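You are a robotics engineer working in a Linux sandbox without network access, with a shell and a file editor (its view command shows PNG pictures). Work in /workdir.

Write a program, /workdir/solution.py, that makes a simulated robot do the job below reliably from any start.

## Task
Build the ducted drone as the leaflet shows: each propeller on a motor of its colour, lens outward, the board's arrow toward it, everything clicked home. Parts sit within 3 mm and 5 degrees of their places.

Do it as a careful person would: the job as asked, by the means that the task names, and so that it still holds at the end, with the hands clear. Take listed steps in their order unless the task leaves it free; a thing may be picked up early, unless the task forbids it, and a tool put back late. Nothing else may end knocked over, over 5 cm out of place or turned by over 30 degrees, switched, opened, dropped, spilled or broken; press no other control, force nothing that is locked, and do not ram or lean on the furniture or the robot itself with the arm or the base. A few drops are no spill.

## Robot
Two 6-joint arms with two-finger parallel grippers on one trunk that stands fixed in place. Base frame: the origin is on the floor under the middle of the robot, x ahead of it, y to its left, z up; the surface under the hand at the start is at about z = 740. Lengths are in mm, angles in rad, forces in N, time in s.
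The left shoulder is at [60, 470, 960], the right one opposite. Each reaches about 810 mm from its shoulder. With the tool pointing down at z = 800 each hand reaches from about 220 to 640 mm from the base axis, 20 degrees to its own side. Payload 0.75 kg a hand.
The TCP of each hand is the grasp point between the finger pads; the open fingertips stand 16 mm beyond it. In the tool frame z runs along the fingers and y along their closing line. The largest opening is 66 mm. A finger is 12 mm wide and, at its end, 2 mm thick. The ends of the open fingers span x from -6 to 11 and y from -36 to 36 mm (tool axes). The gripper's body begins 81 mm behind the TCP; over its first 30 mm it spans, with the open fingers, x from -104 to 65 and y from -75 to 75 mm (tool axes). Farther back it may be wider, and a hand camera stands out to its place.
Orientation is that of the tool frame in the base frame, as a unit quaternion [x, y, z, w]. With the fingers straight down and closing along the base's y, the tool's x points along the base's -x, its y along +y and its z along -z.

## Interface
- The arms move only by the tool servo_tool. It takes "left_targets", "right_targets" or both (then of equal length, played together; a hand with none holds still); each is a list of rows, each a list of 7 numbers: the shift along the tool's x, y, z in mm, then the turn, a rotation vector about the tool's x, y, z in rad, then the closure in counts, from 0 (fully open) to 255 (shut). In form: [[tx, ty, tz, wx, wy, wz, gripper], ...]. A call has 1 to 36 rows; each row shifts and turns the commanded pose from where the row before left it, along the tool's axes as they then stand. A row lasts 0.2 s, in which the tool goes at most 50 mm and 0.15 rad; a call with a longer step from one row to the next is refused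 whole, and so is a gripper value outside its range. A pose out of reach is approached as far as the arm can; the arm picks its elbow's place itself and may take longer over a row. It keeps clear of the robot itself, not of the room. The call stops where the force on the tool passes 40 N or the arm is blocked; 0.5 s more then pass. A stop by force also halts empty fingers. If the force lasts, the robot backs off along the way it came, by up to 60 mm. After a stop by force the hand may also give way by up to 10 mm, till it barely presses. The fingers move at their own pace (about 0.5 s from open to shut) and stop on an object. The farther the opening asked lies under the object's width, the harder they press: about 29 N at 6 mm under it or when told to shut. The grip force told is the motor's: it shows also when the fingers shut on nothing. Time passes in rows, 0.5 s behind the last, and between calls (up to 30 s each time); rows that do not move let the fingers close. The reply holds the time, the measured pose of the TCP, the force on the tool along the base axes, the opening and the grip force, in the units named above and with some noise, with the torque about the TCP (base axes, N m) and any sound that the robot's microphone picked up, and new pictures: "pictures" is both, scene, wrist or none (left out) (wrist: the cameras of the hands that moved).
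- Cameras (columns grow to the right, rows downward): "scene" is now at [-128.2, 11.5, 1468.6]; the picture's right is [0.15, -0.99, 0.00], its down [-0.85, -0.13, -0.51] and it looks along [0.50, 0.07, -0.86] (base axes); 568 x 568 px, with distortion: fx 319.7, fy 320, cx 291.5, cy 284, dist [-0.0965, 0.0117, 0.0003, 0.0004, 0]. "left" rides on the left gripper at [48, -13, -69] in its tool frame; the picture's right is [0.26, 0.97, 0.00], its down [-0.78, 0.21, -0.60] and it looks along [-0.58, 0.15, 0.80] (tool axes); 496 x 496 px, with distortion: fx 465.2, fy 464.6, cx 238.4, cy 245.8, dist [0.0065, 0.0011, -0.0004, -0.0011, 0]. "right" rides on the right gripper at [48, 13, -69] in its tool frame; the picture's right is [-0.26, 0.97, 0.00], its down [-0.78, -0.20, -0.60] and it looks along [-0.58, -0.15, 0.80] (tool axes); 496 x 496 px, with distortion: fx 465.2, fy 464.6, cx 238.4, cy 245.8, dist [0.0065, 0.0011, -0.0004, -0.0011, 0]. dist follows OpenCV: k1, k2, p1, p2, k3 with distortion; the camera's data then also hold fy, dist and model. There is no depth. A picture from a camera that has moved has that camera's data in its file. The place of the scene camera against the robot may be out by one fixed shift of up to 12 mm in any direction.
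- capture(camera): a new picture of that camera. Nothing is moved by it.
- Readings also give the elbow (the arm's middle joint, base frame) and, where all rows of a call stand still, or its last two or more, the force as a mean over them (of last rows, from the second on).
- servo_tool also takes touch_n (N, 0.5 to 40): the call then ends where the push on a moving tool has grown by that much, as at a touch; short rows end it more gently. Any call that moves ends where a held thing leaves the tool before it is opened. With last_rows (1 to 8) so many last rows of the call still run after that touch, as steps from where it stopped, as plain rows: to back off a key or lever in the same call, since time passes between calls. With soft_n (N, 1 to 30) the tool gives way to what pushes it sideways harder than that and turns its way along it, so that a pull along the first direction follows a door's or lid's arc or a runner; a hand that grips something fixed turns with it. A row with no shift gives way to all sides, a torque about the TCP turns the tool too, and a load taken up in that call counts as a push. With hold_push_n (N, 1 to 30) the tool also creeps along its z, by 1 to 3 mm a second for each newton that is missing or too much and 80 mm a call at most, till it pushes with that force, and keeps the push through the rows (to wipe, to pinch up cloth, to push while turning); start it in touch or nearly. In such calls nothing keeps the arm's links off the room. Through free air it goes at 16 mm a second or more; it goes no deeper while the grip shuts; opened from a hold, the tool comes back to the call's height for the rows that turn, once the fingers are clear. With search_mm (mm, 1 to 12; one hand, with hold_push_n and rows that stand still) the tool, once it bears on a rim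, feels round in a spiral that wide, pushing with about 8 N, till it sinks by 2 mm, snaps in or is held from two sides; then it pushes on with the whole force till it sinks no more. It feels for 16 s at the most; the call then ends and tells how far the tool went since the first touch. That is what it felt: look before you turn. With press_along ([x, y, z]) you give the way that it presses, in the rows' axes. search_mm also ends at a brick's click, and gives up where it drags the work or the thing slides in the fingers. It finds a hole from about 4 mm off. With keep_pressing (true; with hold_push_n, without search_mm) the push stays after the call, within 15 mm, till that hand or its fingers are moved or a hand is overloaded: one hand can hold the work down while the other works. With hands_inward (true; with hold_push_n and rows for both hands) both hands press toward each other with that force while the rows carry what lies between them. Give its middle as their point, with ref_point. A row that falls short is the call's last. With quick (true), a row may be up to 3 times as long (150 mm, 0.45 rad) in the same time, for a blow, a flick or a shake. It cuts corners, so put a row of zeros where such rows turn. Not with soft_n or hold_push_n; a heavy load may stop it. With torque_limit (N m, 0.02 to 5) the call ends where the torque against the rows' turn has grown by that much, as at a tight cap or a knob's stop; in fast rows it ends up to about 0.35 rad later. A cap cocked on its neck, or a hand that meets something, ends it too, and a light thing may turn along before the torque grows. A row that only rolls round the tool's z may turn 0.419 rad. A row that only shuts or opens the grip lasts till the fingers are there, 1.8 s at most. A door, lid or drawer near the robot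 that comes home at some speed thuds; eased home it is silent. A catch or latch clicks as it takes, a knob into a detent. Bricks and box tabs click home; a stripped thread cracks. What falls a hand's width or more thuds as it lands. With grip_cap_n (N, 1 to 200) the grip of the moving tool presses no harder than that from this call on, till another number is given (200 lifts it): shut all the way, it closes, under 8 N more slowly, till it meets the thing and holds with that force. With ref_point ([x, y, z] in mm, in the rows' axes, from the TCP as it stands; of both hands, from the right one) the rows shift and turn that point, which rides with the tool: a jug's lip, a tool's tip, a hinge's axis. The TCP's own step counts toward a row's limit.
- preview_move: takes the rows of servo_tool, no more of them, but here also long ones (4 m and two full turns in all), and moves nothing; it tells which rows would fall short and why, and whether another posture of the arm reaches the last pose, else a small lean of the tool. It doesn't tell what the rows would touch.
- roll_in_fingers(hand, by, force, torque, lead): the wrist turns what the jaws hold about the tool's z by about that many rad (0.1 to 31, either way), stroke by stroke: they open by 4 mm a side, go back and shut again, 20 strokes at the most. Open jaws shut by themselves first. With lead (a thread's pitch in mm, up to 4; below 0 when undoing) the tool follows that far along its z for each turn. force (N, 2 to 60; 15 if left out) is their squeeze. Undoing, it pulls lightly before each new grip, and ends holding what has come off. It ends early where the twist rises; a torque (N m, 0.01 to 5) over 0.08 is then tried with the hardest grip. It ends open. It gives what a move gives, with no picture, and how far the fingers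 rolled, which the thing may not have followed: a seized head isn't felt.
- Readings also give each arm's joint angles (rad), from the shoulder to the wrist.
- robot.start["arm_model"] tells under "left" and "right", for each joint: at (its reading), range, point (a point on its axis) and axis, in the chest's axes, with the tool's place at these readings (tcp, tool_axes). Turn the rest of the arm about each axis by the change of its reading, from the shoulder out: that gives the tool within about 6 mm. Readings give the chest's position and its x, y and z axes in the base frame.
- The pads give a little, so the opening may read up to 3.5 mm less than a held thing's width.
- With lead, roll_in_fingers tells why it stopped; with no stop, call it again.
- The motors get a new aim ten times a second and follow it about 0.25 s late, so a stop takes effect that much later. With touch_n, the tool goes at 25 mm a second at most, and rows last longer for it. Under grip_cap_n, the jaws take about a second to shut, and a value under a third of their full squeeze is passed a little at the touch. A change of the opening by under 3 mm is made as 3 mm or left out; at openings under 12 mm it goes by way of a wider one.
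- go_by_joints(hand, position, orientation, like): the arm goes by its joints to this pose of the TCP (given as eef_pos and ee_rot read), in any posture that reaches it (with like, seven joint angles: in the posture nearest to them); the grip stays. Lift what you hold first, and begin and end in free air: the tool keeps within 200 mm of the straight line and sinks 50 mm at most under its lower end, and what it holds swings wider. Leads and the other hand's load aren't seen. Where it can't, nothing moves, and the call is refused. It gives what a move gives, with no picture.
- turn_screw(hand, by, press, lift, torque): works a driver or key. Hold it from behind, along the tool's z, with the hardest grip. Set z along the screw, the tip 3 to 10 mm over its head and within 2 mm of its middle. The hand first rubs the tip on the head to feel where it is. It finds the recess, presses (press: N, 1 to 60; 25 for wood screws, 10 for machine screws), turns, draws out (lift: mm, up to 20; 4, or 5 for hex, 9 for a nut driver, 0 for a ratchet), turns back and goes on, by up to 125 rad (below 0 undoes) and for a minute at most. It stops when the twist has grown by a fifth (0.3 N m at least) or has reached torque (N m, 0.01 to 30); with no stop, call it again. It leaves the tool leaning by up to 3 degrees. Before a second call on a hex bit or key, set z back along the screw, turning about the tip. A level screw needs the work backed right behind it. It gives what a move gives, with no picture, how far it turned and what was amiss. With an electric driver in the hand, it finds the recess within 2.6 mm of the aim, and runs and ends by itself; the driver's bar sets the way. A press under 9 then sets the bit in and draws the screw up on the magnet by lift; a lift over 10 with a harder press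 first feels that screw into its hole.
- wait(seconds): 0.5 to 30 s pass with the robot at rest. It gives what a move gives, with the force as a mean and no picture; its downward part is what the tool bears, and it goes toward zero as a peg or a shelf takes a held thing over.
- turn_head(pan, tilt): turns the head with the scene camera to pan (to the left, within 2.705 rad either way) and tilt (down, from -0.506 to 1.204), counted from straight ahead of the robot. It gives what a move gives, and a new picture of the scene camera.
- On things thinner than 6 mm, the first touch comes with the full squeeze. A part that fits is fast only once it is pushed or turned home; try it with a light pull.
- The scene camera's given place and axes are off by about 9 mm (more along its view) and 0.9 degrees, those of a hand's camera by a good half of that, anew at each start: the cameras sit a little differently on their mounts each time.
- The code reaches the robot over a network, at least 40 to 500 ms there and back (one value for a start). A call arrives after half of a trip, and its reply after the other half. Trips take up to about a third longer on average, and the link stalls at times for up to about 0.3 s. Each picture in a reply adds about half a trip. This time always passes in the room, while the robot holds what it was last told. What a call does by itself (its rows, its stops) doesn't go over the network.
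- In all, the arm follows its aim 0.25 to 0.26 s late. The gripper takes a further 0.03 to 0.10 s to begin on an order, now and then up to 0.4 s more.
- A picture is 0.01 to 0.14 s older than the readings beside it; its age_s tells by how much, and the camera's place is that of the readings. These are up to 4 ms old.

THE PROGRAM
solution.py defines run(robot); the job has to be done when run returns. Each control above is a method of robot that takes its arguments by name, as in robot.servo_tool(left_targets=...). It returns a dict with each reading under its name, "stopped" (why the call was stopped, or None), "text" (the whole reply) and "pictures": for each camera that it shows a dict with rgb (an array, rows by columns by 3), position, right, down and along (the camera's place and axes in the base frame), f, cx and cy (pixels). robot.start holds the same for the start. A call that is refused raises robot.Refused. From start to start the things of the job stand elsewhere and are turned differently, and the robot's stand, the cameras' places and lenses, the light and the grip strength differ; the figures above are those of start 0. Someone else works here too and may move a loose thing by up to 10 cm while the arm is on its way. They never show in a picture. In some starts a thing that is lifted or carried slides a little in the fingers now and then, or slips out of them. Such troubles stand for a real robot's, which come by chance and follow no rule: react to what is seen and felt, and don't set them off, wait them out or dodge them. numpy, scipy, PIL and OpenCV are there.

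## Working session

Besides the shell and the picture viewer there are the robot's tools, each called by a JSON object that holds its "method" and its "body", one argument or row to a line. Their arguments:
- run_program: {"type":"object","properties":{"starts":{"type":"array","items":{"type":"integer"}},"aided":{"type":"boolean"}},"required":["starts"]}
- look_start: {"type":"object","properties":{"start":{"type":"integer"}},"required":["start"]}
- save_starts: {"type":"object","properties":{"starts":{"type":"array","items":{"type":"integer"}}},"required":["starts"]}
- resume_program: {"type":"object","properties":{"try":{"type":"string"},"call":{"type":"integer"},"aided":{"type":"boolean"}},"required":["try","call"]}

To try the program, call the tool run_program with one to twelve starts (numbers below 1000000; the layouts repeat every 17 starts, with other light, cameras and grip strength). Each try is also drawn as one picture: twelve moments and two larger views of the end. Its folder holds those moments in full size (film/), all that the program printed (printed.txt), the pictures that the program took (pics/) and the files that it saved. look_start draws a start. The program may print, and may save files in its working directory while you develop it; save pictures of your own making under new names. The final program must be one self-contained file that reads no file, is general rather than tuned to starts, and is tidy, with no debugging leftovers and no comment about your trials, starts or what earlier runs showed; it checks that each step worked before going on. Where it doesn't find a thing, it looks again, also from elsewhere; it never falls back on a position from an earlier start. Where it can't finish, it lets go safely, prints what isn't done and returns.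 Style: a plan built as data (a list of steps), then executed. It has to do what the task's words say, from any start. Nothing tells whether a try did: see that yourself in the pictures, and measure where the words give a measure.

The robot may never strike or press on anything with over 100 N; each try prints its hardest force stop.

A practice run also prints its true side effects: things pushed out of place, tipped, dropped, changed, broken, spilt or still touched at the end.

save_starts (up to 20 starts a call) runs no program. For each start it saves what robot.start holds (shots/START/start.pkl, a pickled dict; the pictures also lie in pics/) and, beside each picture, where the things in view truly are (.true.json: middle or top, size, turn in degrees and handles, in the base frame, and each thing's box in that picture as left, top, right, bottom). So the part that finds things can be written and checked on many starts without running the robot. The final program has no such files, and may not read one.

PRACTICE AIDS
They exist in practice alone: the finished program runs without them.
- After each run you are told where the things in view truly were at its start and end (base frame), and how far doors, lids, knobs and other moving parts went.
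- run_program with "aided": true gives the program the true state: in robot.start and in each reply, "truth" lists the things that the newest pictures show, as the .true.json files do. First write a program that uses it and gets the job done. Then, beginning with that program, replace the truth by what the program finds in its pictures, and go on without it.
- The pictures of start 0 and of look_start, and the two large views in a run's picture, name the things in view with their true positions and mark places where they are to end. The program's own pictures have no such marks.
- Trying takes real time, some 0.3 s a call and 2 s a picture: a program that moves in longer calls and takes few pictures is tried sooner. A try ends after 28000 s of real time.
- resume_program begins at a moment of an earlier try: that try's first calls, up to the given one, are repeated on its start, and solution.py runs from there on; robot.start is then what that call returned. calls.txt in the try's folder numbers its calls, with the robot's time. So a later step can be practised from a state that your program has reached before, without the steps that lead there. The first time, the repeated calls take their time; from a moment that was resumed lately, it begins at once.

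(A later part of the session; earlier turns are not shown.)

```bash
cd /workdir && ls && wc -l src/*.py && cat src/a_geometry.py src/b_shapes.py
```

```text
an2.py
build.py
cam.py
dev.py
devtail.py
idlib.py
kin.py
lay.py
m_survey.py
models.py
mont.py
off.py
old
pfit.py
pics
plan_test.py
replay.py
runs
shots
solution.py
src
start0
v
vis.py
  100 src/a_geometry.py
  176 src/b_shapes.py
  227 src/c_pictures.py
   62 src/c_s_kinds.py
  319 src/d_robot.py
  194 src/e_world.py
  172 src/f_choosing.py
 1250 total
"""Builds the ducted drone with two arms, guided by the scene camera and the hand cameras.

Lengths are in mm and angles in rad, unless a name says degrees. A pose is a 4 x 4 matrix. The pose of a hand is
that of its tip frame: the tool's axes, with the origin midway between the fingertips.
"""
import itertools
from collections import namedtuple

import cv2
import numpy as np
from scipy import ndimage
from scipy.spatial.transform import Rotation

TABLE = 740.0
UP = np.array([0.0, 0.0, 1.0])


class Setback(Exception):
    """An attempt did not work; the step can be tried again."""


# ====================================================================== poses
def rot(vector):
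    return cv2.Rodrigues(np.asarray(vector, float).reshape(3))[0]


def rotvec(R):
    return Rotation.from_matrix(R).as_rotvec()


def rx(angle):
    return rot([angle, 0, 0])


def ry(angle):
    return rot([0, angle, 0])


def rz(angle):
    return rot([0, 0, angle])


def pose(R=None, p=(0, 0, 0)):
    T = np.eye(4)
    T[:3, 3] = p
    if R is not None:
        T[:3, :3] = R
    return T


def flat(x=0.0, y=0.0, z=0.0, degrees=0.0):
    return pose(rz(np.radians(degrees)), (x, y, z))


def pointing_down(p, yaw_degrees, lean_degrees):
    """A hand at p whose fingers lean from straight down toward the given compass direction."""
    return pose(rz(np.radians(yaw_degrees)) @ ry(np.radians(180 - lean_degrees)), p)


def raised(T, height):
    return flat(z=height) @ T


def inv(T):
    return pose(T[:3, :3].T, -T[:3, :3].T @ T[:3, 3])


def apply(T, points):
    return np.asarray(points, float) @ T[:3, :3].T + T[:3, 3]


def nudge(step, about=(0, 0, 0)):
    """The move made of a turn (step[:3]) round a point and a shift (step[3:])."""
    R = rot(step[:3])
    return pose(R, about - R @ about + step[3:])


def twist(T, about):
    """The turn round a point and the shift that make up the move T."""
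    return np.r_[rotvec(T[:3, :3]), apply(T, about) - about]


def lever(R, origin, point):
    """Maps a small move given in the axes R round origin to the same move in base axes round point."""
    return np.block([[R, np.zeros((3, 3))], [np.cross(R.T, point - origin).T, R]])


def spread(degrees, mm):
    """The covariance of a small turn and shift."""
    return np.diag(np.r_[np.broadcast_to(np.radians(degrees), 3), np.broadcast_to(mm, 3)] ** 2)


def length(vector):
    return float(np.linalg.norm(vector))


def heading(vector):
    return float(np.degrees(np.arctan2(vector[1], vector[0])))


# ====================================================================== shapes
PLAIN, LIGHT, BLACK, SLATE, WHITE, PINK, GREEN, YELLOW, GOLD, BLUE, RED, PURPLE = range(12)
HUES = {PINK: (337, 15), GREEN: (112, 30), YELLOW: (45, 14), GOLD: (37, 16), BLUE: (203, 18), RED: (3, 14),
        PURPLE: (272, 24)}
SHADES = {BLACK: 0, SLATE: 1, LIGHT: 2, WHITE: 3}


class Mesh:
    """Quads with a material each, and the edges between them with the quad on either side."""

    def __init__(self, points, quads, material, edges, sides):
        self.points, self.quads, self.material, self.edges, self.sides = points, quads, material, edges, sides
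        corners = points[quads]
        normals = np.cross(corners[:, 2] - corners[:, 0], corners[:, 3] - corners[:, 1])
        self.normals = normals / (np.linalg.norm(normals, axis=1, keepdims=True) + 1e-12)
        self.heights = (self.normals * corners[:, 0]).sum(1)

    def moved(self, T):
        return Mesh(apply(T, self.points), self.quads, self.material, self.edges, self.sides)

    def at(self, x=0.0, y=0.0, z=0.0, degrees=0.0):
        return self.moved(flat(x, y, z, degrees))

    def cloud(self):
        """Points along all edges, a few millimetres apart."""
        a, b = self.points[self.edges].transpose(1, 0, 2)
        count = np.ceil(np.linalg.norm(b - a, axis=1) / 3 + 1e-6).astype(int)
        edge = np.repeat(np.arange(len(a)), count)
        share = (np.arange(len(edge)) - np.repeat(np.cumsum(count) - count, count)) / count[edge]
        points = a[edge] + share[:, None] * (b - a)[edge]
        return points[np.unique(np.round(points / 3), axis=0, return_index=True)[1]]


def loft(loops, materials):
    """A skin over closed loops that run anticlockwise, from the underside to the top."""
    loops = np.array(loops, float)
    bands, n = len(loops) - 1, loops.shape[1]
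    b, i = np.divmod(np.arange(bands * n), n)
    here, on = b * n + i, b * n + (i + 1) % n
    edges = np.r_[np.c_[here, on], np.c_[here, here + n]]
    sides = np.r_[np.c_[here, (here - n) % (bands * n)], np.c_[here, b * n + (i - 1) % n]]
    return Mesh(loops.reshape(-1, 3), np.c_[here, on, on + n, here + n],
                np.repeat(np.broadcast_to(materials, bands), n), edges, sides)


def join(meshes):
    points = np.cumsum([0] + [len(m.points) for m in meshes])
    quads = np.cumsum([0] + [len(m.quads) for m in meshes])
    return Mesh(np.vstack([m.points for m in meshes]), np.vstack([m.quads + a for m, a in zip(meshes, points)]),
                np.hstack([m.material for m in meshes]), np.vstack([m.edges + a for m, a in zip(meshes, points)]),
                np.vstack([m.sides + a for m, a in zip(meshes, quads)]))


def lathe(profile, materials, n=24):
    """A turned body from (radius, height) pairs."""
    a = np.arange(n) * 2 * np.pi / n
    swell = 1 + (np.pi / n) ** 2 / 3
    return loft([np.c_[swell * r * np.cos(a), swell * r * np.sin(a), np.full(n, z)] for r, z in profile], materials)


def block(half_x, half_y, radius, profile, materials):
    """A body with a rounded oblong section from (inset, height) pairs; an inset of None closes it."""
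    per = 4 if radius else 1
    a = np.radians(np.repeat([0, 90, 180, 270], per) + np.tile(np.linspace(0, 90, per), 4))
    sx, sy = np.repeat([1, -1, -1, 1], per), np.repeat([1, 1, -1, -1], per)
    loops = []
    for inset, z in profile:
        if inset is None:
            loops.append(np.tile([0, 0, z], (len(a), 1)))
        else:
            r = max(radius - inset, 0.01) if radius else 0
            loops.append(np.c_[sx * (half_x - inset - r) + r * np.cos(a), sy * (half_y - inset - r) + r * np.sin(a),
                               np.full(len(a), z)])
    return loft(loops, materials)


def box(half_x, half_y, low, high, materials, radius=0.0):
    return block(half_x, half_y, radius, [(None, low), (0, low), (0, high), (None, high)], materials)


def cylinder(radius, low, high, materials, n=24):
    return lathe([(0, low), (radius, low), (radius, high), (0, high)], materials, n)


def patch(corners, z, material):
    loop = np.c_[np.array(corners, float), np.full(len(corners), z)]
    middle = np.tile(loop.mean(0), (len(loop), 1))
    return loft([middle, loop, middle], material)


def oblong(half_x, half_y):
    return [(half_x, half_y), (-half_x, half_y), (-half_x, -half_y), (half_x, -half_y)]


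# Each part has its underside at z = 0 and x toward the drone's nose.
MOTORS = {(47, 64): PINK, (47, -64): GREEN, (-47, 64): GREEN, (-47, -64): PINK}
NOSE, TAIL, DECK, BELL_TOP = 57.0, -56.0, 4.0, 16.7


def chassis_shape():
    top = [PLAIN, PLAIN, SLATE]
    parts = [box(71, 21, 0, DECK, top, 6).at(1),
             block(13.1, 14.1, 0, [(2.5, DECK), (0, DECK), (0, 9.2), (1.1, 9.2), (2.5, 7.8), (2.5, DECK)], YELLOW).at(NOSE),
             lathe([(4.7, DECK), (7.5, DECK), (7.5, 13), (5.8, 13), (4.7, 11.9), (4.7, DECK)], GOLD).at(TAIL)]
    for (x, y), colour in MOTORS.items():
        pod = [lathe([(37.4, 0), (42.85, 0), (42.85, DECK), (37.4, DECK), (37.4, 0)], top + [PLAIN], 48),
               cylinder(10.3, 0, DECK, PLAIN, 12), cylinder(8.2, DECK, 7.6, PLAIN, 12), cylinder(1, BELL_TOP, 26, PLAIN, 6),
               lathe([(0, 7.6), (9.2, 7.6), (9.2, 14.7), (7.2, BELL_TOP), (0, BELL_TOP)], colour)]
        for turn, half in (0, 32), (120, 19.2), (-120, 19.2):
            spoke = join([box(half, 3.55, 0, DECK, top).at(half), box(1.5, 3.5, DECK, 10, PLAIN).at(38.5)])
            pod.append(spoke.at(degrees=heading((-x, -y)) + turn))
        parts += [join(pod).at(x, y), cylinder(1.2, DECK, 16, PLAIN, 6).at(10 * np.sign(x), 10 * np.sign(y))]
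    return join(parts)


def board_shape():
    grommet = lathe([(0, 4.3), (3.04, 4.3), (3.04, 6.5), (2.54, 7), (0, 7)], RED, 16)
    return join([box(14.5, 14.5, 2.7, 4.3, PLAIN, 2.5), box(5.5, 5.5, 4.3, 5.7, BLACK),
                 patch([(5.2, 0), (-0.1, 4.5), (-0.1, -4.5)], 5.8, WHITE), patch(oblong(2.6, 1.6), 5.8, WHITE).at(-2.6)]
                + [grommet.at(x, y) for x, y in oblong(10, 10)])


def camera_shape():
    profile = [(None, 0), (1.8, 0), (0.5, 0.5), (0, 1.8), (0, 24.2), (0.5, 25.5), (1.8, 26), (None, 26)]
    return join([block(10, 11, 1.8, profile, YELLOW), cylinder(6.8, 0, 8, BLACK).moved(pose(ry(np.pi / 2), (10, 0, 15.7)))])


def canopy_shape():
    parts = [block(38, 19, 2, [(None, 0), (0, 0), (0, 18), (1, 19), (None, 19)], [PLAIN, PLAIN, WHITE, WHITE]),
             block(32.05, 18.1, 0, [(2.5, 19), (0, 19), (0, 26.2), (1.1, 26.2), (2.5, 24.8), (2.5, 19)], WHITE)]
    vent = patch(oblong(1.2, 4), 19.1, BLACK).moved(pose(rx(np.pi / 2), (0, 0, 8)))
    half = join([patch(oblong(2.5, 5), 19.2, GOLD).at(20)] + [vent.at(x) for x in range(-18, 19, 6)])
    return join(parts + [half, half.at(degrees=180)])


def antenna_shape():
    return join([lathe([(0, 0), (3, 0), (3.8, 0.8), (3.8, 12), (0, 12)], GOLD, 16), cylinder(2.2, 12, 35, BLACK, 10),
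                 lathe([(0, 35), (5.7, 35), (7.8, 37.1), (7.8, 52.9), (5.7, 55), (0, 55)], PURPLE)])


def propeller_shape(colour, hand):
    pitch, loops = rx(hand * np.radians(19)), []
    for r, half in (4.5, 0), (4.5, 2.7), (11, 5.5), (18, 6.7), (25, 6), (32, 4.4), (35.5, 3), (37.5, 0):
        thick = 0.6 if half else 0
        loops.append(np.array([(r, half, 0), (r, 0, thick), (r, -half, 0), (r, 0, -thick)]) @ pitch.T + (0, 0, 4.6))
    blade = loft(loops, colour)
    hub = lathe([(0, 0), (5.35, 0), (5.35, 9), (1.05, 9), (0, 9)], [colour, colour, colour, PLAIN])
    return join([hub, blade, blade.at(degrees=180)])


def duct_shape():
    return lathe([(40, 0), (42.5, 0), (43, 24), (40, 24), (40, 0)], BLUE, 64)


def battery_shape():
    profile = [(None, -29), (1, -29), (0, -28), (0, -26.8), (0, 26.8), (0, 28), (1, 29), (None, 29)]
    return block(12, 15, 1.6, profile, [BLACK] * 3 + [RED] + [BLACK] * 3).moved(pose(ry(np.pi / 2), (0, 0, 12)))


def tray_shape(half_x, half_y, rim):
    tile = patch(oblong(half_x / 5 - 0.6, half_y / 5 - 0.6), 5, SLATE)
    floor = [tile.at((half_x - 3) * i / 5, (half_y - 3) * j / 5) for i in range(-4, 5, 2) for j in range(-4, 5, 2)]
    walls = [box(half / 5, 1.5, 0, rim, SLATE).at(half * i / 5, away - 1.5).at(degrees=turn) for i in range(-4, 5, 2)
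             for half, away, turns in ((half_x, half_y, (0, 180)), (half_y, half_x, (90, 270))) for turn in turns]
    return join(floor + walls)


def fingers_shape(gap):
    sections = [(-76, -32, 24, 4.5, 30, 30), (-63, -30, 24.3, 4.5, 30, 30), (-52.6, -23.7, 15.2, 5.1, 25.4, 20),
                (0, -5, 5, -0.07, 1.65, 1.65)]
    loops = [[(front, inner, z), (front, outer, z), (back, outer_back, z), (back, inner, z)]
             for z, back, front, inner, outer, outer_back in sections]
    loops = np.array([[(0, 10, -76)] * 4] + loops + [[(0, 1, 0)] * 4]) + (0, gap / 2, 0)
    return join([loft(side, [PLAIN] * 3 + [BLACK] * 2) for side in (loops, loops[:, ::-1] * (1, -1, 1))])
```

```bash
cd /workdir && cat src/c_pictures.py src/c_s_kinds.py
```

```text
# ====================================================================== pictures
class Picture:
    """An undistorted, white-balanced picture. pose is the camera's as the robot gives it."""

    def __init__(self, data, white=None):
        self.K = np.array([[data['f'], 0, data['cx']], [0, data.get('fy', data['f']), data['cy']], [0, 0, 1.0]])
        self.focal, self.centre = self.K[[0, 1], [0, 1]], self.K[:2, 2]
        u, _, v = np.linalg.svd(np.array([data['right'], data['down'], data['along']]).T)
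        self.pose = pose(u @ v, data['position'])
        distortion = np.array(data.get('dist', np.zeros(5)), float)
        rgb = cv2.undistort(np.ascontiguousarray(data['rgb']), self.K, distortion).astype(np.float32)
        self.size = np.array(rgb.shape[1::-1])
        self.white = self.colour_cast(rgb) if white is None else white
        self.rgb = cv2.GaussianBlur(rgb / self.white.astype(np.float32), (0, 0), 0.7)
        hsv = cv2.cvtColor(self.rgb / 255, cv2.COLOR_RGB2HSV)
        self.hue, self.vivid = hsv[..., 0], hsv[..., 1] * hsv[..., 2] / (hsv[..., 2] + 0.047)
        self.maps = {PLAIN: np.log(self.rgb.mean(2) + 15)}

    @staticmethod
    def colour_cast(rgb):
        small = cv2.resize(rgb, (62, 62), interpolation=cv2.INTER_AREA).reshape(-1, 3)
        top = small.max(1)
        grey = small[(np.ptp(small, axis=1) < 0.2 * top) & (top > 50) & (top < 245)]
        return np.median(grey / grey.mean(1, keepdims=True), axis=0) if len(grey) > 50 else np.ones(3)

    def likeness(self, material):
        """How much each pixel looks like a coloured material (0 to 1); for PLAIN, the log of its brightness."""
        if material not in self.maps:
            hue, width = HUES[material]
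            off = np.abs((self.hue - hue + 180) % 360 - 180)
            self.maps[material] = np.clip((self.vivid - 0.13) / 0.3, 0, 1) * np.clip(2 - off / width * 1.3, 0, 1)
        return self.maps[material]

    def project(self, points):
        return points[..., :2] / points[..., 2:] * self.focal + self.centre

    def rays(self, pixels):
        slopes = (np.asarray(pixels, float) - self.centre) / self.focal
        return np.concatenate([slopes, np.ones(slopes.shape[:-1] + (1,))], -1)

    def shows(self, point, margin=0.0):
        return point[2] > 3 and bool((np.abs(self.project(point) - self.size / 2) < self.size / 2 - margin).all())


def sample(image, pixels):
    xy = pixels.reshape(len(pixels), -1, 2).astype(np.float32)
    values = cv2.remap(image, xy[..., 0], xy[..., 1], cv2.INTER_LINEAR, borderMode=cv2.BORDER_REPLICATE)
    return values.reshape(pixels.shape[:-1] + image.shape[2:])


class Layer:
    """Meshes given in a camera's frame, as that camera sees them."""

    def __init__(self, picture, meshes):
        self.picture = picture
        corners, planes, material = [np.zeros((0, 4, 2))], [np.zeros((0, 3))], [np.zeros(0, int)]
        for mesh in meshes:
            shown = (mesh.heights < -1e-6) & (mesh.points[mesh.quads][..., 2].min(1) > 3)
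            corners.append(picture.project(mesh.points[mesh.quads[shown]]))
            planes.append(mesh.normals[shown] / mesh.heights[shown, None])
            material.append(mesh.material[shown])
        self.corners, self.planes, self.material = np.vstack(corners), np.vstack(planes), np.hstack(material)
        self.low, self.high = self.corners.min(1).astype(np.float32), self.corners.max(1).astype(np.float32)

    def behind(self, pixels):
        """Material and depth at each pixel; the table lies behind everything."""
        material, depth = np.full(len(pixels), LIGHT), np.full(len(pixels), np.inf)
        near = np.nonzero((self.high > pixels.min(0)).all(1) & (self.low < pixels.max(0)).all(1))[0]
        x, y, low, high = *pixels.astype(np.float32).T[..., None], self.low[near], self.high[near]
        p, f = np.nonzero((x >= low[:, 0]) & (x <= high[:, 0]) & (y >= low[:, 1]) & (y <= high[:, 1]))
        a = self.corners[near[f]] - pixels[p, None]
        b = np.roll(a, -1, axis=1)
        hit = (a[..., 0] * b[..., 1] - a[..., 1] * b[..., 0] <= 1e-9).all(1)
        p, f = p[hit], near[f[hit]]
        z = 1 / (self.planes[f] * self.picture.rays(pixels[p])).sum(1)
        order = np.argsort(-z)
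        material[p[order]], depth[p[order]] = self.material[f[order]], z[order]
        return material, depth

    def mask(self, materials):
        image = np.zeros(self.picture.size[::-1], np.uint8)
        for corners in self.corners[np.isin(self.material, materials)]:
            cv2.fillConvexPoly(image, np.round(np.clip(corners, -3000, 3000)).astype(np.int32), 1)
        return image


def contrast(inner, outer):
    """The map in which the border of two materials shows and the sign of the step there; (-1, 0) if in none."""
    if {inner, outer} == {YELLOW, GOLD} or inner == outer:
        return -1, 0
    if inner in HUES or outer in HUES:
        return (inner, -1) if inner in HUES else (outer, 1)
    if inner in SHADES and outer in SHADES:
        return PLAIN, np.sign(SHADES[outer] - SHADES[inner])
    return -1, 0


CONTRASTS = np.array([[contrast(a, b) for b in range(PURPLE + 1)] for a in range(PURPLE + 1)])


class Outline:
    """Points along the borders of a mesh that should show in a picture, in front of and behind the scenery."""

    def __init__(self, mesh, scenery, spacing):
        picture = self.picture = scenery.picture
        front, materials = (mesh.heights < 0)[mesh.sides], mesh.material[mesh.sides]
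        borders = (front[:, 0] != front[:, 1]) | (front.all(1) & (materials[:, 0] != materials[:, 1]))
        ends = mesh.points[mesh.edges[borders]]
        ends = ends[ends[..., 2].min(1) > 20]
        along = np.diff(picture.project(ends), axis=1)[:, 0]
        lengths = np.linalg.norm(along, axis=1)
        total = np.r_[0, np.cumsum(np.minimum(lengths, 1500))]
        marks = np.arange(spacing / 2, total[-1], spacing)
        e = np.searchsorted(total, marks) - 1
        t = (marks - total[e]) / (total[e + 1] - total[e])
        t = t * ends[e, 0, 2] / (t * ends[e, 0, 2] + (1 - t) * ends[e, 1, 2])
        self.points = ends[e, 0] + t[:, None] * (ends[e, 1] - ends[e, 0])
        self.pixels, self.normals = picture.project(self.points), along[e, ::-1] * (-1, 1) / lengths[e, None]
        self.map = self.sign = np.zeros(len(e), int)
        self.keep(((self.pixels > 5) & (self.pixels < picture.size - 6)).all(1))
        if len(self):
            beside = np.vstack([self.pixels + side * self.normals for side in (-2.5, -0.3, 0.3, 2.5)])
            (own, own_depth), (other, other_depth) = Layer(picture, [mesh]).behind(beside), scenery.behind(beside)
            mine = (own_depth < other_depth + 3).reshape(4, -1)
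            material = np.where(mine.ravel(), own, other).reshape(4, -1)
            depth = np.where(mine.ravel(), own_depth, other_depth).reshape(4, -1)
            self.map, self.sign = CONTRASTS[material[1], material[2]].T
            self.keep((depth[1:3].max(0) > 0.988 * self.points[:, 2]) & mine[1:3].any(0) & (self.map >= 0)
                      & (material[0] == material[1]) & (material[2] == material[3]))

    def __len__(self):
        return len(self.points)

    def keep(self, which):
        self.points, self.pixels, self.normals = self.points[which], self.pixels[which], self.normals[which]
        self.map, self.sign = self.map[which], self.sign[which]

    def read(self, pixels):
        """Each point's map at its own row of pixels, signed so that it should rise along the normal."""
        values = np.zeros(pixels.shape[:-1], np.float32)
        for which in set(self.map):
            values[self.map == which] = sample(self.picture.likeness(which), pixels[self.map == which])
        return values * self.sign[:, None]

    def best_shift(self, reach):
        """The shift in pixels that lays the outline best on the picture's edges, and the score there."""
        if len(self) < 6:
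            return np.zeros(2), 0.0
        self.keep(np.linspace(0, len(self) - 1, min(120, len(self))).astype(int))
        grid = float(np.clip(np.ptp(self.pixels, axis=0).max() / 30, 1.5, 3.5))
        span = np.arange(-(reach // grid), reach // grid + 1) * grid
        shifts = np.stack(np.meshgrid(span, span), -1).reshape(-1, 2)
        pixels, across = self.pixels[:, None] + shifts, 1.1 * grid * self.normals[:, None]
        rise = np.clip(self.read(pixels + across) - self.read(pixels - across), -0.2, 0.6) / 0.6
        score = np.where(self.map == PLAIN, 0.7, 1.0) @ rise / len(self)
        best = np.argmax(score * (1 - 0.1 * (shifts ** 2).sum(1) / reach ** 2))
        return shifts[best], float(score[best])

    def find_edges(self, reach):
        """The distance along each normal to the picture's edge, and how clear that edge is (0 to 1)."""
        span = np.arange(-reach - 4, reach + 4.01, 0.5)
        values = self.read(self.pixels[:, None] + span[:, None] * self.normals[:, None])
        rise, at = np.minimum(values[:, 12:-4] - values[:, 4:-12], values[:, 14:-2] - values[:, 2:-14]), span[8:-8]
        peak = rise >= ndimage.maximum_filter1d(rise, 3, axis=1)
        best = np.argmax(peak * np.minimum(rise, 0.35 + 0.3 * rise) * np.exp(-0.5 * (at / (0.9 * reach)) ** 2), axis=1)
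        offset, near = at[best], np.arange(-3, 3.01, 0.5)
        for _ in range(2):
            colours = sample(self.picture.rgb, self.pixels[:, None] + (offset[:, None] + near)[..., None] * self.normals[:, None])
            step = colours[:, -2:].mean(1) - colours[:, :2].mean(1)
            axis = step - 0.7 * step.mean(1, keepdims=True) * (self.map != PLAIN)[:, None]
            slope = np.clip(np.diff((colours * axis[:, None]).sum(2), axis=1), 0, None) ** 2
            offset = offset + slope @ (near[1:] - 0.25) / (slope.sum(1) + 1e-9)
        return offset, np.clip((rise[np.arange(len(best)), best] - 0.08) / 0.25, 0, 1)

    def slopes(self, about):
        """How far each point moves along its normal, in pixels, for a small turn round a point and a shift."""
        normals = self.normals * self.picture.focal
        shift = np.c_[normals, -(normals * self.points[:, :2]).sum(1) / self.points[:, 2]] / self.points[:, 2:]
        return np.c_[np.cross(self.points - about, shift), shift]


Fit = namedtuple('Fit', 'pose info hits share merit')


def fit(mesh, scenery, expected, doubt, about, start):
    """Lay a mesh on the picture's edges. doubt is the covariance of its expected pose, for turns round about."""
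    T, trust = start, np.linalg.inv(doubt)
    for reach in 11, 6, 4, 3:
        outline = Outline(mesh.moved(T), scenery, 6 if reach > 5 else 3.5)
        if len(outline) < 6:
            return Fit(T, np.zeros((6, 6)), 0, 0.0, 0.0)
        offset, clear = outline.find_edges(reach)
        slopes, gone, step = outline.slopes(about), twist(T @ inv(expected), about), np.zeros(6)
        for scale in np.geomspace(reach, max(0.8, reach / 5), 6):
            weight = 0.5 * clear / (1 + ((offset - slopes @ step) / scale) ** 2) ** 2 / max(1, scale / 2) ** 2
            info = slopes.T @ (weight[:, None] * slopes)
            step = np.linalg.solve(info + trust, slopes.T @ (weight * offset) - trust @ gone)
        T = nudge(step, about) @ T
    misfit = np.abs(offset - slopes @ step)
    hit = (clear > 0.2) & (misfit < 1.5)
    merit = (np.minimum(2 * clear, 1) / (1 + misfit ** 2) - 0.4).sum()
    DEBUG.update(outline=outline, offset=np.where(clear > 0.2, offset, np.nan))  # dev
    return Fit(T, info, int(hit.sum()), float(hit.mean()), float(merit))


def first_guess(mesh, scenery, expected, doubt, about):
    """A pose near enough for a fit: the best of all shifts in the picture and of the two likeliest other changes."""
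    outline, picture = Outline(mesh.moved(expected), scenery, 5), scenery.picture
    if len(outline) < 6:
        return expected
    root = np.linalg.cholesky(doubt)
    moves = outline.slopes(about) @ root
    shifts = np.linalg.solve(outline.normals.T @ outline.normals + 0.02 * len(outline) * np.eye(2), outline.normals.T @ moves)
    _, sizes, modes = np.linalg.svd((moves - outline.normals @ shifts) / np.sqrt(len(outline)), full_matrices=False)
    blur = length(shifts)
    if blur < 3 and sizes[0] < 2:
        return expected
    ranges = [np.arange(-n, n + 1) * 4.5 / size for size in sizes[:2] for n in [min(int(0.5 * size + 0.3), 5)]]
    trials = [nudge(root @ (np.array(amounts) @ modes[:2]), about) @ expected
              for amounts in itertools.product(*ranges) if length(amounts) < 3.2]
    found = [Outline(mesh.moved(T), scenery, 5).best_shift(min(2.5 * blur + 5, 110)) for T in trials]
    best = np.argmax([score for _, score in found])
    ray = picture.rays(picture.project(about) + found[best][0])
    DEBUG.update(blur=blur, trials=len(trials))  # dev
    return pose(rot(np.cross(about / length(about), ray / length(ray)))) @ trials[best]


# ====================================================================== kinds of things
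Grasp = namedtuple('Grasp', 'tip width gap cost')


def pinches(point, width, yaws, leans, gap=None, cost=0.0):
    """Ways to pinch a part at a point of it: the fingers' pose in the part's frame and the opening to come with."""
    return [Grasp(pointing_down(np.add(point, (0, 0, 3 * abs(np.sin(np.radians(lean))))), yaw, lean), width,
                  gap or min(width + 20, 66), cost + 0.3 * abs(lean) - 0.1 * lean)
            for yaw in yaws for lean in leans]


class Kind:
    """What is known of a kind of thing.

    It is spotted by a blob of its colour that lies at anchor and is about blob mm in radius. It looks the same after
    a turn of period degrees (0: any turn). rests are the ways it may lie, the usual one first; stand is how far above
    the parts tray's floor it is served.
    """

    def __init__(self, mesh, colour=None, blob=0.0, period=360, anchor=None, rests=(np.eye(3),), tilt=1.0, stand=0.0,
                 mistaken=(), grasps=(), holds=()):
        self.mesh, self.colour, self.blob, self.period = mesh, colour, blob, period
        self.rests, self.tilt, self.stand, self.mistaken = rests, tilt, stand, mistaken
        self.grasps, self.holds = list(grasps), list(grasps) + list(holds)
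        self.doubt = spread((tilt, tilt, 6), (6, 6, 0.3 + tilt / 2 + stand / 2))
        self.middle = np.array([0, 0, mesh.points[:, 2].max() / 2])
        self.radius = np.linalg.norm(mesh.points - self.middle, axis=1).max()
        self.anchor = self.middle if anchor is None else np.array(anchor, float)


LEANS = (0, 8, 16, 24, 32, 40, -8, -16, -24)
ROUND, SQUARE, ENDS, SKEW = range(0, 360, 15), (0, 90, 180, 270), (0, 180), (-20, 20, 160, 200)
UPRIGHT, OVER, SIDES = [np.eye(3)], [rx(np.pi)], [rx(np.pi / 2), rx(-np.pi / 2)]

FINGERS = Kind(fingers_shape(66))
FINGERS.middle, FINGERS.radius = np.array([0, 0, -10.0]), 30.0
PARTS_TRAY = Kind(tray_shape(145, 110, 18), SLATE, 110, 180, tilt=0.1)
DUCT_TRAY = Kind(tray_shape(125, 125, 11), SLATE, 110, 90, tilt=0.1)
CHASSIS = Kind(chassis_shape(), YELLOW, 13, anchor=(NOSE, 0, 9), tilt=0.1, mistaken=(180,),
               grasps=[g for x, y in MOTORS for g in pinches((x, y, 7), 18.4, ROUND, LEANS[:5], 34)])
BOARD = Kind(board_shape(), RED, 15, rests=UPRIGHT + OVER, stand=8, mistaken=(90, 180, 270),
             grasps=pinches((0, 0, 0.5), 29, SQUARE, LEANS))
CAMERA = Kind(camera_shape(), YELLOW, 14, anchor=(0, 0, 15), rests=UPRIGHT + OVER + SIDES + [ry(-np.pi / 2)],
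              mistaken=(90, 180, 270), grasps=pinches((0, 0, 14), 22, ENDS, LEANS))
CANOPY = Kind(canopy_shape(), WHITE, 26, 180, anchor=(0, 0, 20), rests=UPRIGHT + OVER + SIDES[:1],
              grasps=pinches((0, 0, 11), 38, ENDS, LEANS),
              holds=pinches((0, 0, 11), 38, SKEW, LEANS, 66, 30)
              + [g for x in (-30.8, 30.8) for g in pinches((x, 0, 20.5), 2.5, (90, 270), LEANS, 16, 20)])
ANTENNA = Kind(antenna_shape(), PURPLE, 10, anchor=(0, 0, 45), rests=[ry(np.radians(87)), np.eye(3)], tilt=8.0,
               grasps=pinches((0, 0, 41), 15.6, ROUND, LEANS),
               holds=[g._replace(tip=flat(degrees=roll) @ pose(ry(np.pi / 2)) @ g.tip) for roll in ROUND
                      for g in pinches((-22, 0, -3), 4.4, ENDS, LEANS[:3] + (-8, -16), 18)])
PROPELLERS = {colour: Kind(propeller_shape(colour, hand), colour, 22, 180, tilt=2.0, stand=8,
                           grasps=pinches((0, 0, 2), 10.7, ENDS, LEANS, 30))
              for colour, hand in ((PINK, -1), (GREEN, 1))}
DUCT = Kind(duct_shape(), BLUE, 43, 0,
            grasps=[g for yaw in ROUND for g in pinches(rz(np.radians(yaw)) @ (41.5, 0, 14), 3, (yaw - 90, yaw + 90), LEANS, 18)])
BATTERY = Kind(battery_shape(), RED, 22, 180, anchor=(0, 0, 16), rests=UPRIGHT + SIDES[:1],
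               grasps=pinches((0, 0, 12), 30, ENDS, LEANS) + pinches((0, 0, 12), 58, (90, 270), LEANS, cost=15),
               holds=pinches((0, 0, 10), 30, SKEW, LEANS, 60, 30))
```

```bash
cd /workdir && cat src/d_robot.py
```

```text
# ====================================================================== the robot
class Filter:
    """A Kalman filter over named groups of six small unknowns."""

    def __init__(self):
        self.slots, self.x, self.P = {}, np.zeros(0), np.zeros((0, 0))

    def __getitem__(self, key):
        return self.x[self.slots[key]]

    def reset(self, key, covariance):
        if key not in self.slots:
            self.slots[key] = slice(len(self.x), len(self.x) + 6)
            self.x, self.P = np.pad(self.x, (0, 6)), np.pad(self.P, (0, 6))
        self.loosen(key, covariance, keep=0.0)

    def loosen(self, key, covariance, keep=1.0):
        slot = self.slots[key]
        self.x[slot] *= keep
        self.P[slot] *= keep
        self.P[:, slot] *= keep
        self.P[slot, slot] += covariance

    def rows(self, terms):
        H = np.zeros((6, len(self.x)))
        for key, slopes in terms:
            H[:, self.slots[key]] += slopes
        return H

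    def update(self, H, noise, info, residual):
        """Take in a fit that was made under this filter's prior; residual() tells how far it lies from the estimate."""
        S = H @ self.P @ H.T + noise
        gain, left_over = self.P @ H.T @ np.linalg.inv(S), noise @ np.linalg.solve(S, residual())
        for _ in range(3):
            self.x += gain @ (residual() - left_over)
        across = H @ self.P
        self.P -= across.T @ np.linalg.solve(np.eye(6) + info @ S, info) @ across
        self.P = (self.P + self.P.T) / 2


class Thing:
    """A thing whose pose is estimated: in the base frame, or in the hand that holds it."""

    def __init__(self, name, kind, beliefs):
        self.name, self.kind, self.beliefs = name, kind, beliefs
        self.mesh, self.cloud = kind.mesh, kind.mesh.cloud()
        self.holder = self.guess = self.seat = None

    def put(self, T, doubt, holder=None):
        """Start anew from a pose in the base frame; doubt is given in the holder's axes."""
        self.holder, self.guess = holder, T if holder is None else inv(holder.tip) @ T
        self.beliefs.reset(self.name, doubt)

    @property
    def local(self):
        return nudge(self.beliefs[self.name], apply(self.guess, self.kind.middle)) @ self.guess

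    @property
    def pose(self):
        return self.local if self.holder is None else self.holder.tip @ self.local

    @property
    def middle(self):
        return apply(self.pose, self.kind.middle)

    def slopes(self, point):
        if self.holder is None:
            return [(self.name, lever(np.eye(3), self.middle, point))]
        return [(self.name, lever(self.holder.tip[:3, :3], self.middle, point))] + self.holder.slopes(point)


class Head:
    """The scene camera."""

    def __init__(self, robot, beliefs):
        self.robot, self.beliefs, self.picture, self.angles = robot, beliefs, None, None

    def look(self, pan, tilt):
        if self.angles == (pan, tilt):
            reply = self.robot.capture(camera='scene')
        else:
            reply, self.angles = self.robot.turn_head(pan=pan, tilt=tilt), (pan, tilt)
            self.beliefs.reset('head', spread(0.8, 10))
        self.picture = Picture(reply['pictures']['scene'], self.picture and self.picture.white)

    @property
    def camera(self):
        return self.picture.pose @ nudge(self.beliefs['head'])

    def camera_slopes(self, point):
        return [('head', lever(self.camera[:3, :3], self.camera[:3, 3], point))]


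class Arm:
    """One arm. Its joints are waist, shoulder, elbow, roll, wrist and twist; q holds their readings."""

    ELBOW, FOREARM, HAND, TIP = np.array([59.55, 0, 300]), 300.0, 199.7, flat(2.5, 0, 16)
    LOW, HIGH = np.array([-2.6, -1.0, 0.4, -2.8, 0.25, -2.9]), np.array([2.6, 1.15, 2.85, 2.8, 2.1, 2.9])
    STIFFNESS = np.array([150, 265, 227, 40, 100, 20]) * 1e3
    DRIFT = spread(0.35, 1.0)

    def __init__(self, robot, side, beliefs):
        self.robot, self.side, self.beliefs, start = robot, side, beliefs, robot.start
        self.shoulder = np.add(start['arm_model'][side]['point'][1], (0, 0, start['chest position'][2]))
        self.signs = np.array([-1, 1, 1, -1, 1, -1] if side == 'left' else [1] * 6)
        self.read(start)
        self.picture = Picture(start['pictures'][side])
        self.picture.fresh = False
        self.mount = inv(self.forward(self.q)[0] @ self.TIP) @ self.picture.pose
        self.aim, self.closure, self.clicks = self.forward(self.q)[0], 0, 0
        self.way, self.learned = np.ones(6), {1: np.zeros(6), -1: np.zeros(6)}
        beliefs.reset(side + ' joints', np.diag(np.radians([1, 1, 1, 2, 2, 4]) ** 2))
        beliefs.reset(side + ' tool', spread(0.7, 2))
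        beliefs.reset(side + ' drift', self.DRIFT)
        beliefs.reset(side + ' mount', spread(0.35, (3.5, 3.5, 8)))
        self.fingers = Thing(side + ' fingers', FINGERS, beliefs)
        self.fingers.put(self.tip, spread(0.05, 0.05), self)

    # ---- kinematics
    def forward(self, q):
        """The TCP's pose at these joint angles, and its turn and shift for each joint's turn."""
        waist = rz(q[0])
        upper = waist @ ry(q[1])
        fore = upper @ ry(q[2] - np.pi / 2)
        rolled = fore @ rx(q[3])
        hand = rolled @ ry(q[4])
        elbow = self.shoulder + upper @ self.ELBOW
        wrist = elbow + fore[:, 0] * self.FOREARM
        tcp = wrist + hand[:, 0] * self.HAND
        axes = np.array([UP, waist[:, 1], waist[:, 1], fore[:, 0], rolled[:, 1], hand[:, 0]])
        arms = tcp - np.array([self.shoulder, self.shoulder, elbow, wrist, wrist, wrist])
        return pose(hand @ rx(q[5]) @ ry(np.pi / 2), tcp), np.vstack([axes.T, np.cross(axes, arms).T])

    def inverse(self, tcp):
        """Joint angles for one TCP pose or a stack of them; NaN where it is too far."""
        x, y, z = np.moveaxis(tcp[..., :3, 3] - self.HAND * tcp[..., :3, 2] - self.shoulder, -1, 0)
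        out, upper, fore = np.hypot(x, y), length(self.ELBOW), self.FOREARM
        far, bend = np.hypot(out, z), np.arctan2(self.ELBOW[0], self.ELBOW[2])
        far = np.where((far < upper + fore - 0.5) & (far > 50), far, np.nan)
        waist = np.arctan2(y, x)
        shoulder = np.arctan2(out, z) - np.arccos((upper ** 2 + far ** 2 - fore ** 2) / (2 * upper * far)) - bend
        elbow = np.pi - np.arccos((upper ** 2 + fore ** 2 - far ** 2) / (2 * upper * fore)) + bend
        c, s, cp, sp = np.cos(waist), np.sin(waist), np.sin(shoulder + elbow), -np.cos(shoulder + elbow)
        axes = np.stack([c * cp, s * cp, -sp, -s, c, 0 * c, c * sp, s * sp, cp], -1).reshape(np.shape(c) + (3, 3))
        M = axes @ tcp[..., :3, :3]
        return np.stack([waist, shoulder, elbow, np.arctan2(M[..., 1, 2], -M[..., 2, 2]),
                         np.arccos(np.clip(M[..., 0, 2], -1, 1)), np.arctan2(M[..., 0, 1], -M[..., 0, 0])], -1)

    @property
    def extra(self):
        return self.TIP @ nudge(self.beliefs[self.side + ' tool'] + self.beliefs[self.side + ' drift'])

    def tip_at(self, q):
        return self.forward(q + self.beliefs[self.side + ' joints'])[0] @ self.extra

    def solve(self, tip):
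        """The readings at which the fingertips truly have this pose."""
        return self.inverse(tip @ inv(self.extra)) - self.beliefs[self.side + ' joints']

    def allows(self, q):
        return ((q > self.LOW) & (q < self.HIGH)).all(-1)

    def strain(self, tips):
        """How awkward poses are for the arm: 0 if easy, infinite if it can't take them."""
        q = self.solve(tips)
        near = np.clip(1 - np.minimum(q - self.LOW, self.HIGH - q) / (0.3, 0.2, 0.45, 0.5, 0.25, 0.5), 0, 1)
        return np.where(self.allows(q), near ** 2 @ (30, 30, 40, 30, 30, 30) + np.abs(q[..., 5]), np.inf)

    @property
    def tip(self):
        return self.tip_at(self.q)

    @property
    def camera(self):
        return self.tip @ self.mount @ nudge(self.beliefs[self.side + ' mount'])

    def slopes(self, point):
        tcp, jacobian = self.forward(self.q + self.beliefs[self.side + ' joints'])
        tip = tcp @ self.extra
        local = lever(tip[:3, :3], tip[:3, 3], point)
        return [(self.side + ' joints', lever(np.eye(3), tcp[:3, 3], point) @ jacobian),
                (self.side + ' tool', local), (self.side + ' drift', local)]

    def camera_slopes(self, point):
        camera = self.camera
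        return self.slopes(point) + [(self.side + ' mount', lever(camera[:3, :3], camera[:3, 3], point))]

    # ---- readings
    def read(self, reply):
        """Take in a reply; the TCP's position sharpens the rounded joint angles."""
        q = np.array(reply[self.side + '_joint angles'])[[0, 1, 3, 4, 5, 6]] * self.signs
        tcp, jacobian = self.forward(q)
        told = pose(Rotation.from_quat(reply[self.side + '_ee_rot']).as_matrix(), reply[self.side + '_eef_pos'])
        weights = np.repeat([1000, 12], 3)
        rows = np.vstack([weights[:, None] * jacobian, 2000 * np.eye(6)])
        self.q = q + np.linalg.lstsq(rows, np.r_[weights * twist(told @ inv(tcp), tcp[:3, 3]), np.zeros(6)], rcond=None)[0]
        self.gap, self.stopped = reply[self.side + '_grip_width'], reply['stopped']
        self.force = np.array(reply[self.side + '_ft_force'])

    def take(self, reply):
        before = self.q
        self.read(reply)
        keep = np.exp(-length(self.q - before) / 0.7 - 0.003)
        self.beliefs.loosen(self.side + ' drift', (1 - keep ** 2) * self.DRIFT, keep)
        self.clicks += 'click' in reply['text'].lower()
        self.picture.fresh = self.side in reply.get('pictures', {})
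        if self.picture.fresh:
            self.picture = Picture(reply['pictures'][self.side], self.picture.white)
            self.picture.fresh = True
        self.fingers.mesh = fingers_shape(self.gap)
        if self.stopped:
            self.aim = self.forward(self.q)[0]

    # ---- moves
    def lag(self, q, way):
        """How far each joint comes to rest from its aim after turning the given way (-1 to 1)."""
        load = np.sin(q[1] + 0.2) + 0.7 * np.sin(q[1] + q[2])
        rising = np.array([-3, 4, -1, -4, -8, -5]) / 1000 + self.learned[1]
        falling = np.array([3, 12 + 21 * load, 17, 4, 4, 5]) / 1000 + self.learned[-1]
        return falling + (rising - falling) * (1 + way) / 2

    def send(self, aims, still=0, look=False, **limits):
        """Lead the motors' aim through these joint angles, a row for each."""
        rows = []
        for q in aims:
            start, end = self.aim, self.forward(q)[0]
            turn, shift = rotvec(start[:3, :3].T @ end[:3, :3]), end[:3, 3] - start[:3, 3]
            n = int(max(length(turn) / 0.148, length(shift) / 49)) + 1
            rows += [[*((start[:3, :3] @ rot(turn * i / n)).T @ shift / n), *(turn / n)] for i in range(n)]
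            self.aim = end
        rows = [[*map(float, row), self.closure] for row in rows + [[0] * 6] * still]
        while rows:
            pictures = 'wrist' if look and len(rows) <= 36 else 'none'
            self.take(self.robot.servo_tool(**{self.side + '_targets': rows[:36]}, pictures=pictures, **limits))
            rows = [] if self.stopped else rows[36:]

    def follow(self, path, trust=0.4, **options):
        """Move through these joint readings, leading each joint by its lag, and learn the lag anew."""
        start, way = self.q, np.zeros(6)
        aims = []
        for i, q in enumerate(path):
            ahead = path[min(i + 1, len(path) - 1)] - (path[i - 2] if i > 1 else start)
            way = np.where(np.abs(ahead) > 0.001, np.sign(ahead), way)
            aims.append(np.where(way == 0, self.inverse(self.aim) + q - start, q - self.lag(q, way)))
        self.send(aims, **options)
        self.way = np.where(way == 0, self.way, way)
        for sign in 1, -1:
            surprise = np.clip(self.q - path[-1], -0.012, 0.012) * (way == sign) * (not self.stopped)
            self.learned[sign] = np.clip(self.learned[sign] + trust * surprise, -0.02, 0.02)

    def route(self, start, goal, speed):
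        """Joint readings from start to the pose goal, a row apart, with the fingertips on a straight line."""
        end, origin = self.solve(goal), self.tip_at(start)[:3, 3]
        if not self.allows(end):
            raise Setback(f'the {self.side} arm cannot reach')
        rows = max(length(goal[:3, 3] - origin) / speed, np.abs(end - start).max() / 0.12)
        time = np.linspace(0, 1, int(1.25 * rows + 2.5) + 1)[1:]
        share = 0.5 * time + 0.25 * (1 - np.cos(np.pi * time))
        blended = start + share[:, None] * (end - start)
        tips = np.array([self.tip_at(q) for q in blended])
        tips[:, :3, 3] = origin + share[:, None] * (goal[:3, 3] - origin)
        straight = self.solve(tips)
        smooth = self.allows(straight[len(share) // 4:]).all() and np.abs(straight - blended).max() < 0.6
        return list(straight if smooth else blended)

    def move(self, *goals, speed=40.0, **options):
        """Go through these poses in free air."""
        path = [self.q]
        for goal in goals:
            path += self.route(path[-1], goal, speed)
        self.follow(path[1:], **options)
        if self.stopped:
            raise Setback(f'the {self.side} arm was stopped: {self.stopped}')

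    def trim(self, goal, point, slack, tries=4):
        """Bring the hand nearer to goal with those joints that promise most; slack is the spread allowed at point."""
        weights = np.diag(slack) ** -0.5
        for _ in range(tries):
            error = weights * twist(goal @ inv(self.tip), point)
            if np.abs(error).max() < 1:
                return True
            jacobian, options = weights[:, None] * self.slopes(point)[0][1], []
            for used in itertools.product((0, 1), repeat=6):
                J = jacobian * used
                step = np.linalg.solve(J.T @ J + 300 * np.eye(6), J.T @ error)
                scatter = np.where(step * self.way > 0, (1.2, 3, 3, 2, 1.5, 2), (2, 7, 6, 3, 3, 3)) / 1000
                options.append((((error - J @ step) ** 2).sum() + ((J * scatter) ** 2).sum() / 2, step))
            step = min(options[1:], key=lambda option: option[0])[1]
            q0, w0 = self.q, self.way  # dev
            self.follow([self.q + step * 0.6, self.q + step], trust=0.8, still=1)
            note('   trim', error / weights * (57.3, 57.3, 57.3, 1, 1, 1), 'way', w0.astype(int), 'ask', np.round(1000 * step, 1), 'got', np.round(1000 * (self.q - q0), 1))  # dev
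        return np.abs(weights * twist(goal @ inv(self.tip), point)).max() < 1

    def press(self, point, force, rows=4, **options):
        """Press straight down on a point by leading each joint as far as its softness asks."""
        lead = self.slopes(point)[0][1][5] * -force / self.STIFFNESS
        start = self.inverse(self.aim)
        end = np.where(np.abs(lead) > 0.003, self.q + lead - self.lag(self.q, np.sign(lead)), start)
        self.send([start + (end - start) * (i + 1) / rows for i in range(rows)], **options)

    def look(self):
        self.send([], still=1, look=True)

    def ask_gap(self, gap):
        """Set the opening that the fingers take during the next rows."""
        self.closure = int(np.clip(round(255 * (1 - gap / 66)), 0, 255))

    def set_gap(self, gap, **options):
        self.ask_gap(gap)
        self.send([], still=3, **options)

    def jump(self, tip):
        """Go to a pose by the joints, which also makes the motors' aim known."""
        q = self.solve(tip)
        self.aim = self.forward(q - self.lag(q, 0))[0]
        self.take(self.robot.go_by_joints(hand=self.side, position=self.aim[:3, 3].tolist(),
                                          orientation=Rotation.from_matrix(self.aim[:3, :3]).as_quat().tolist()))
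```

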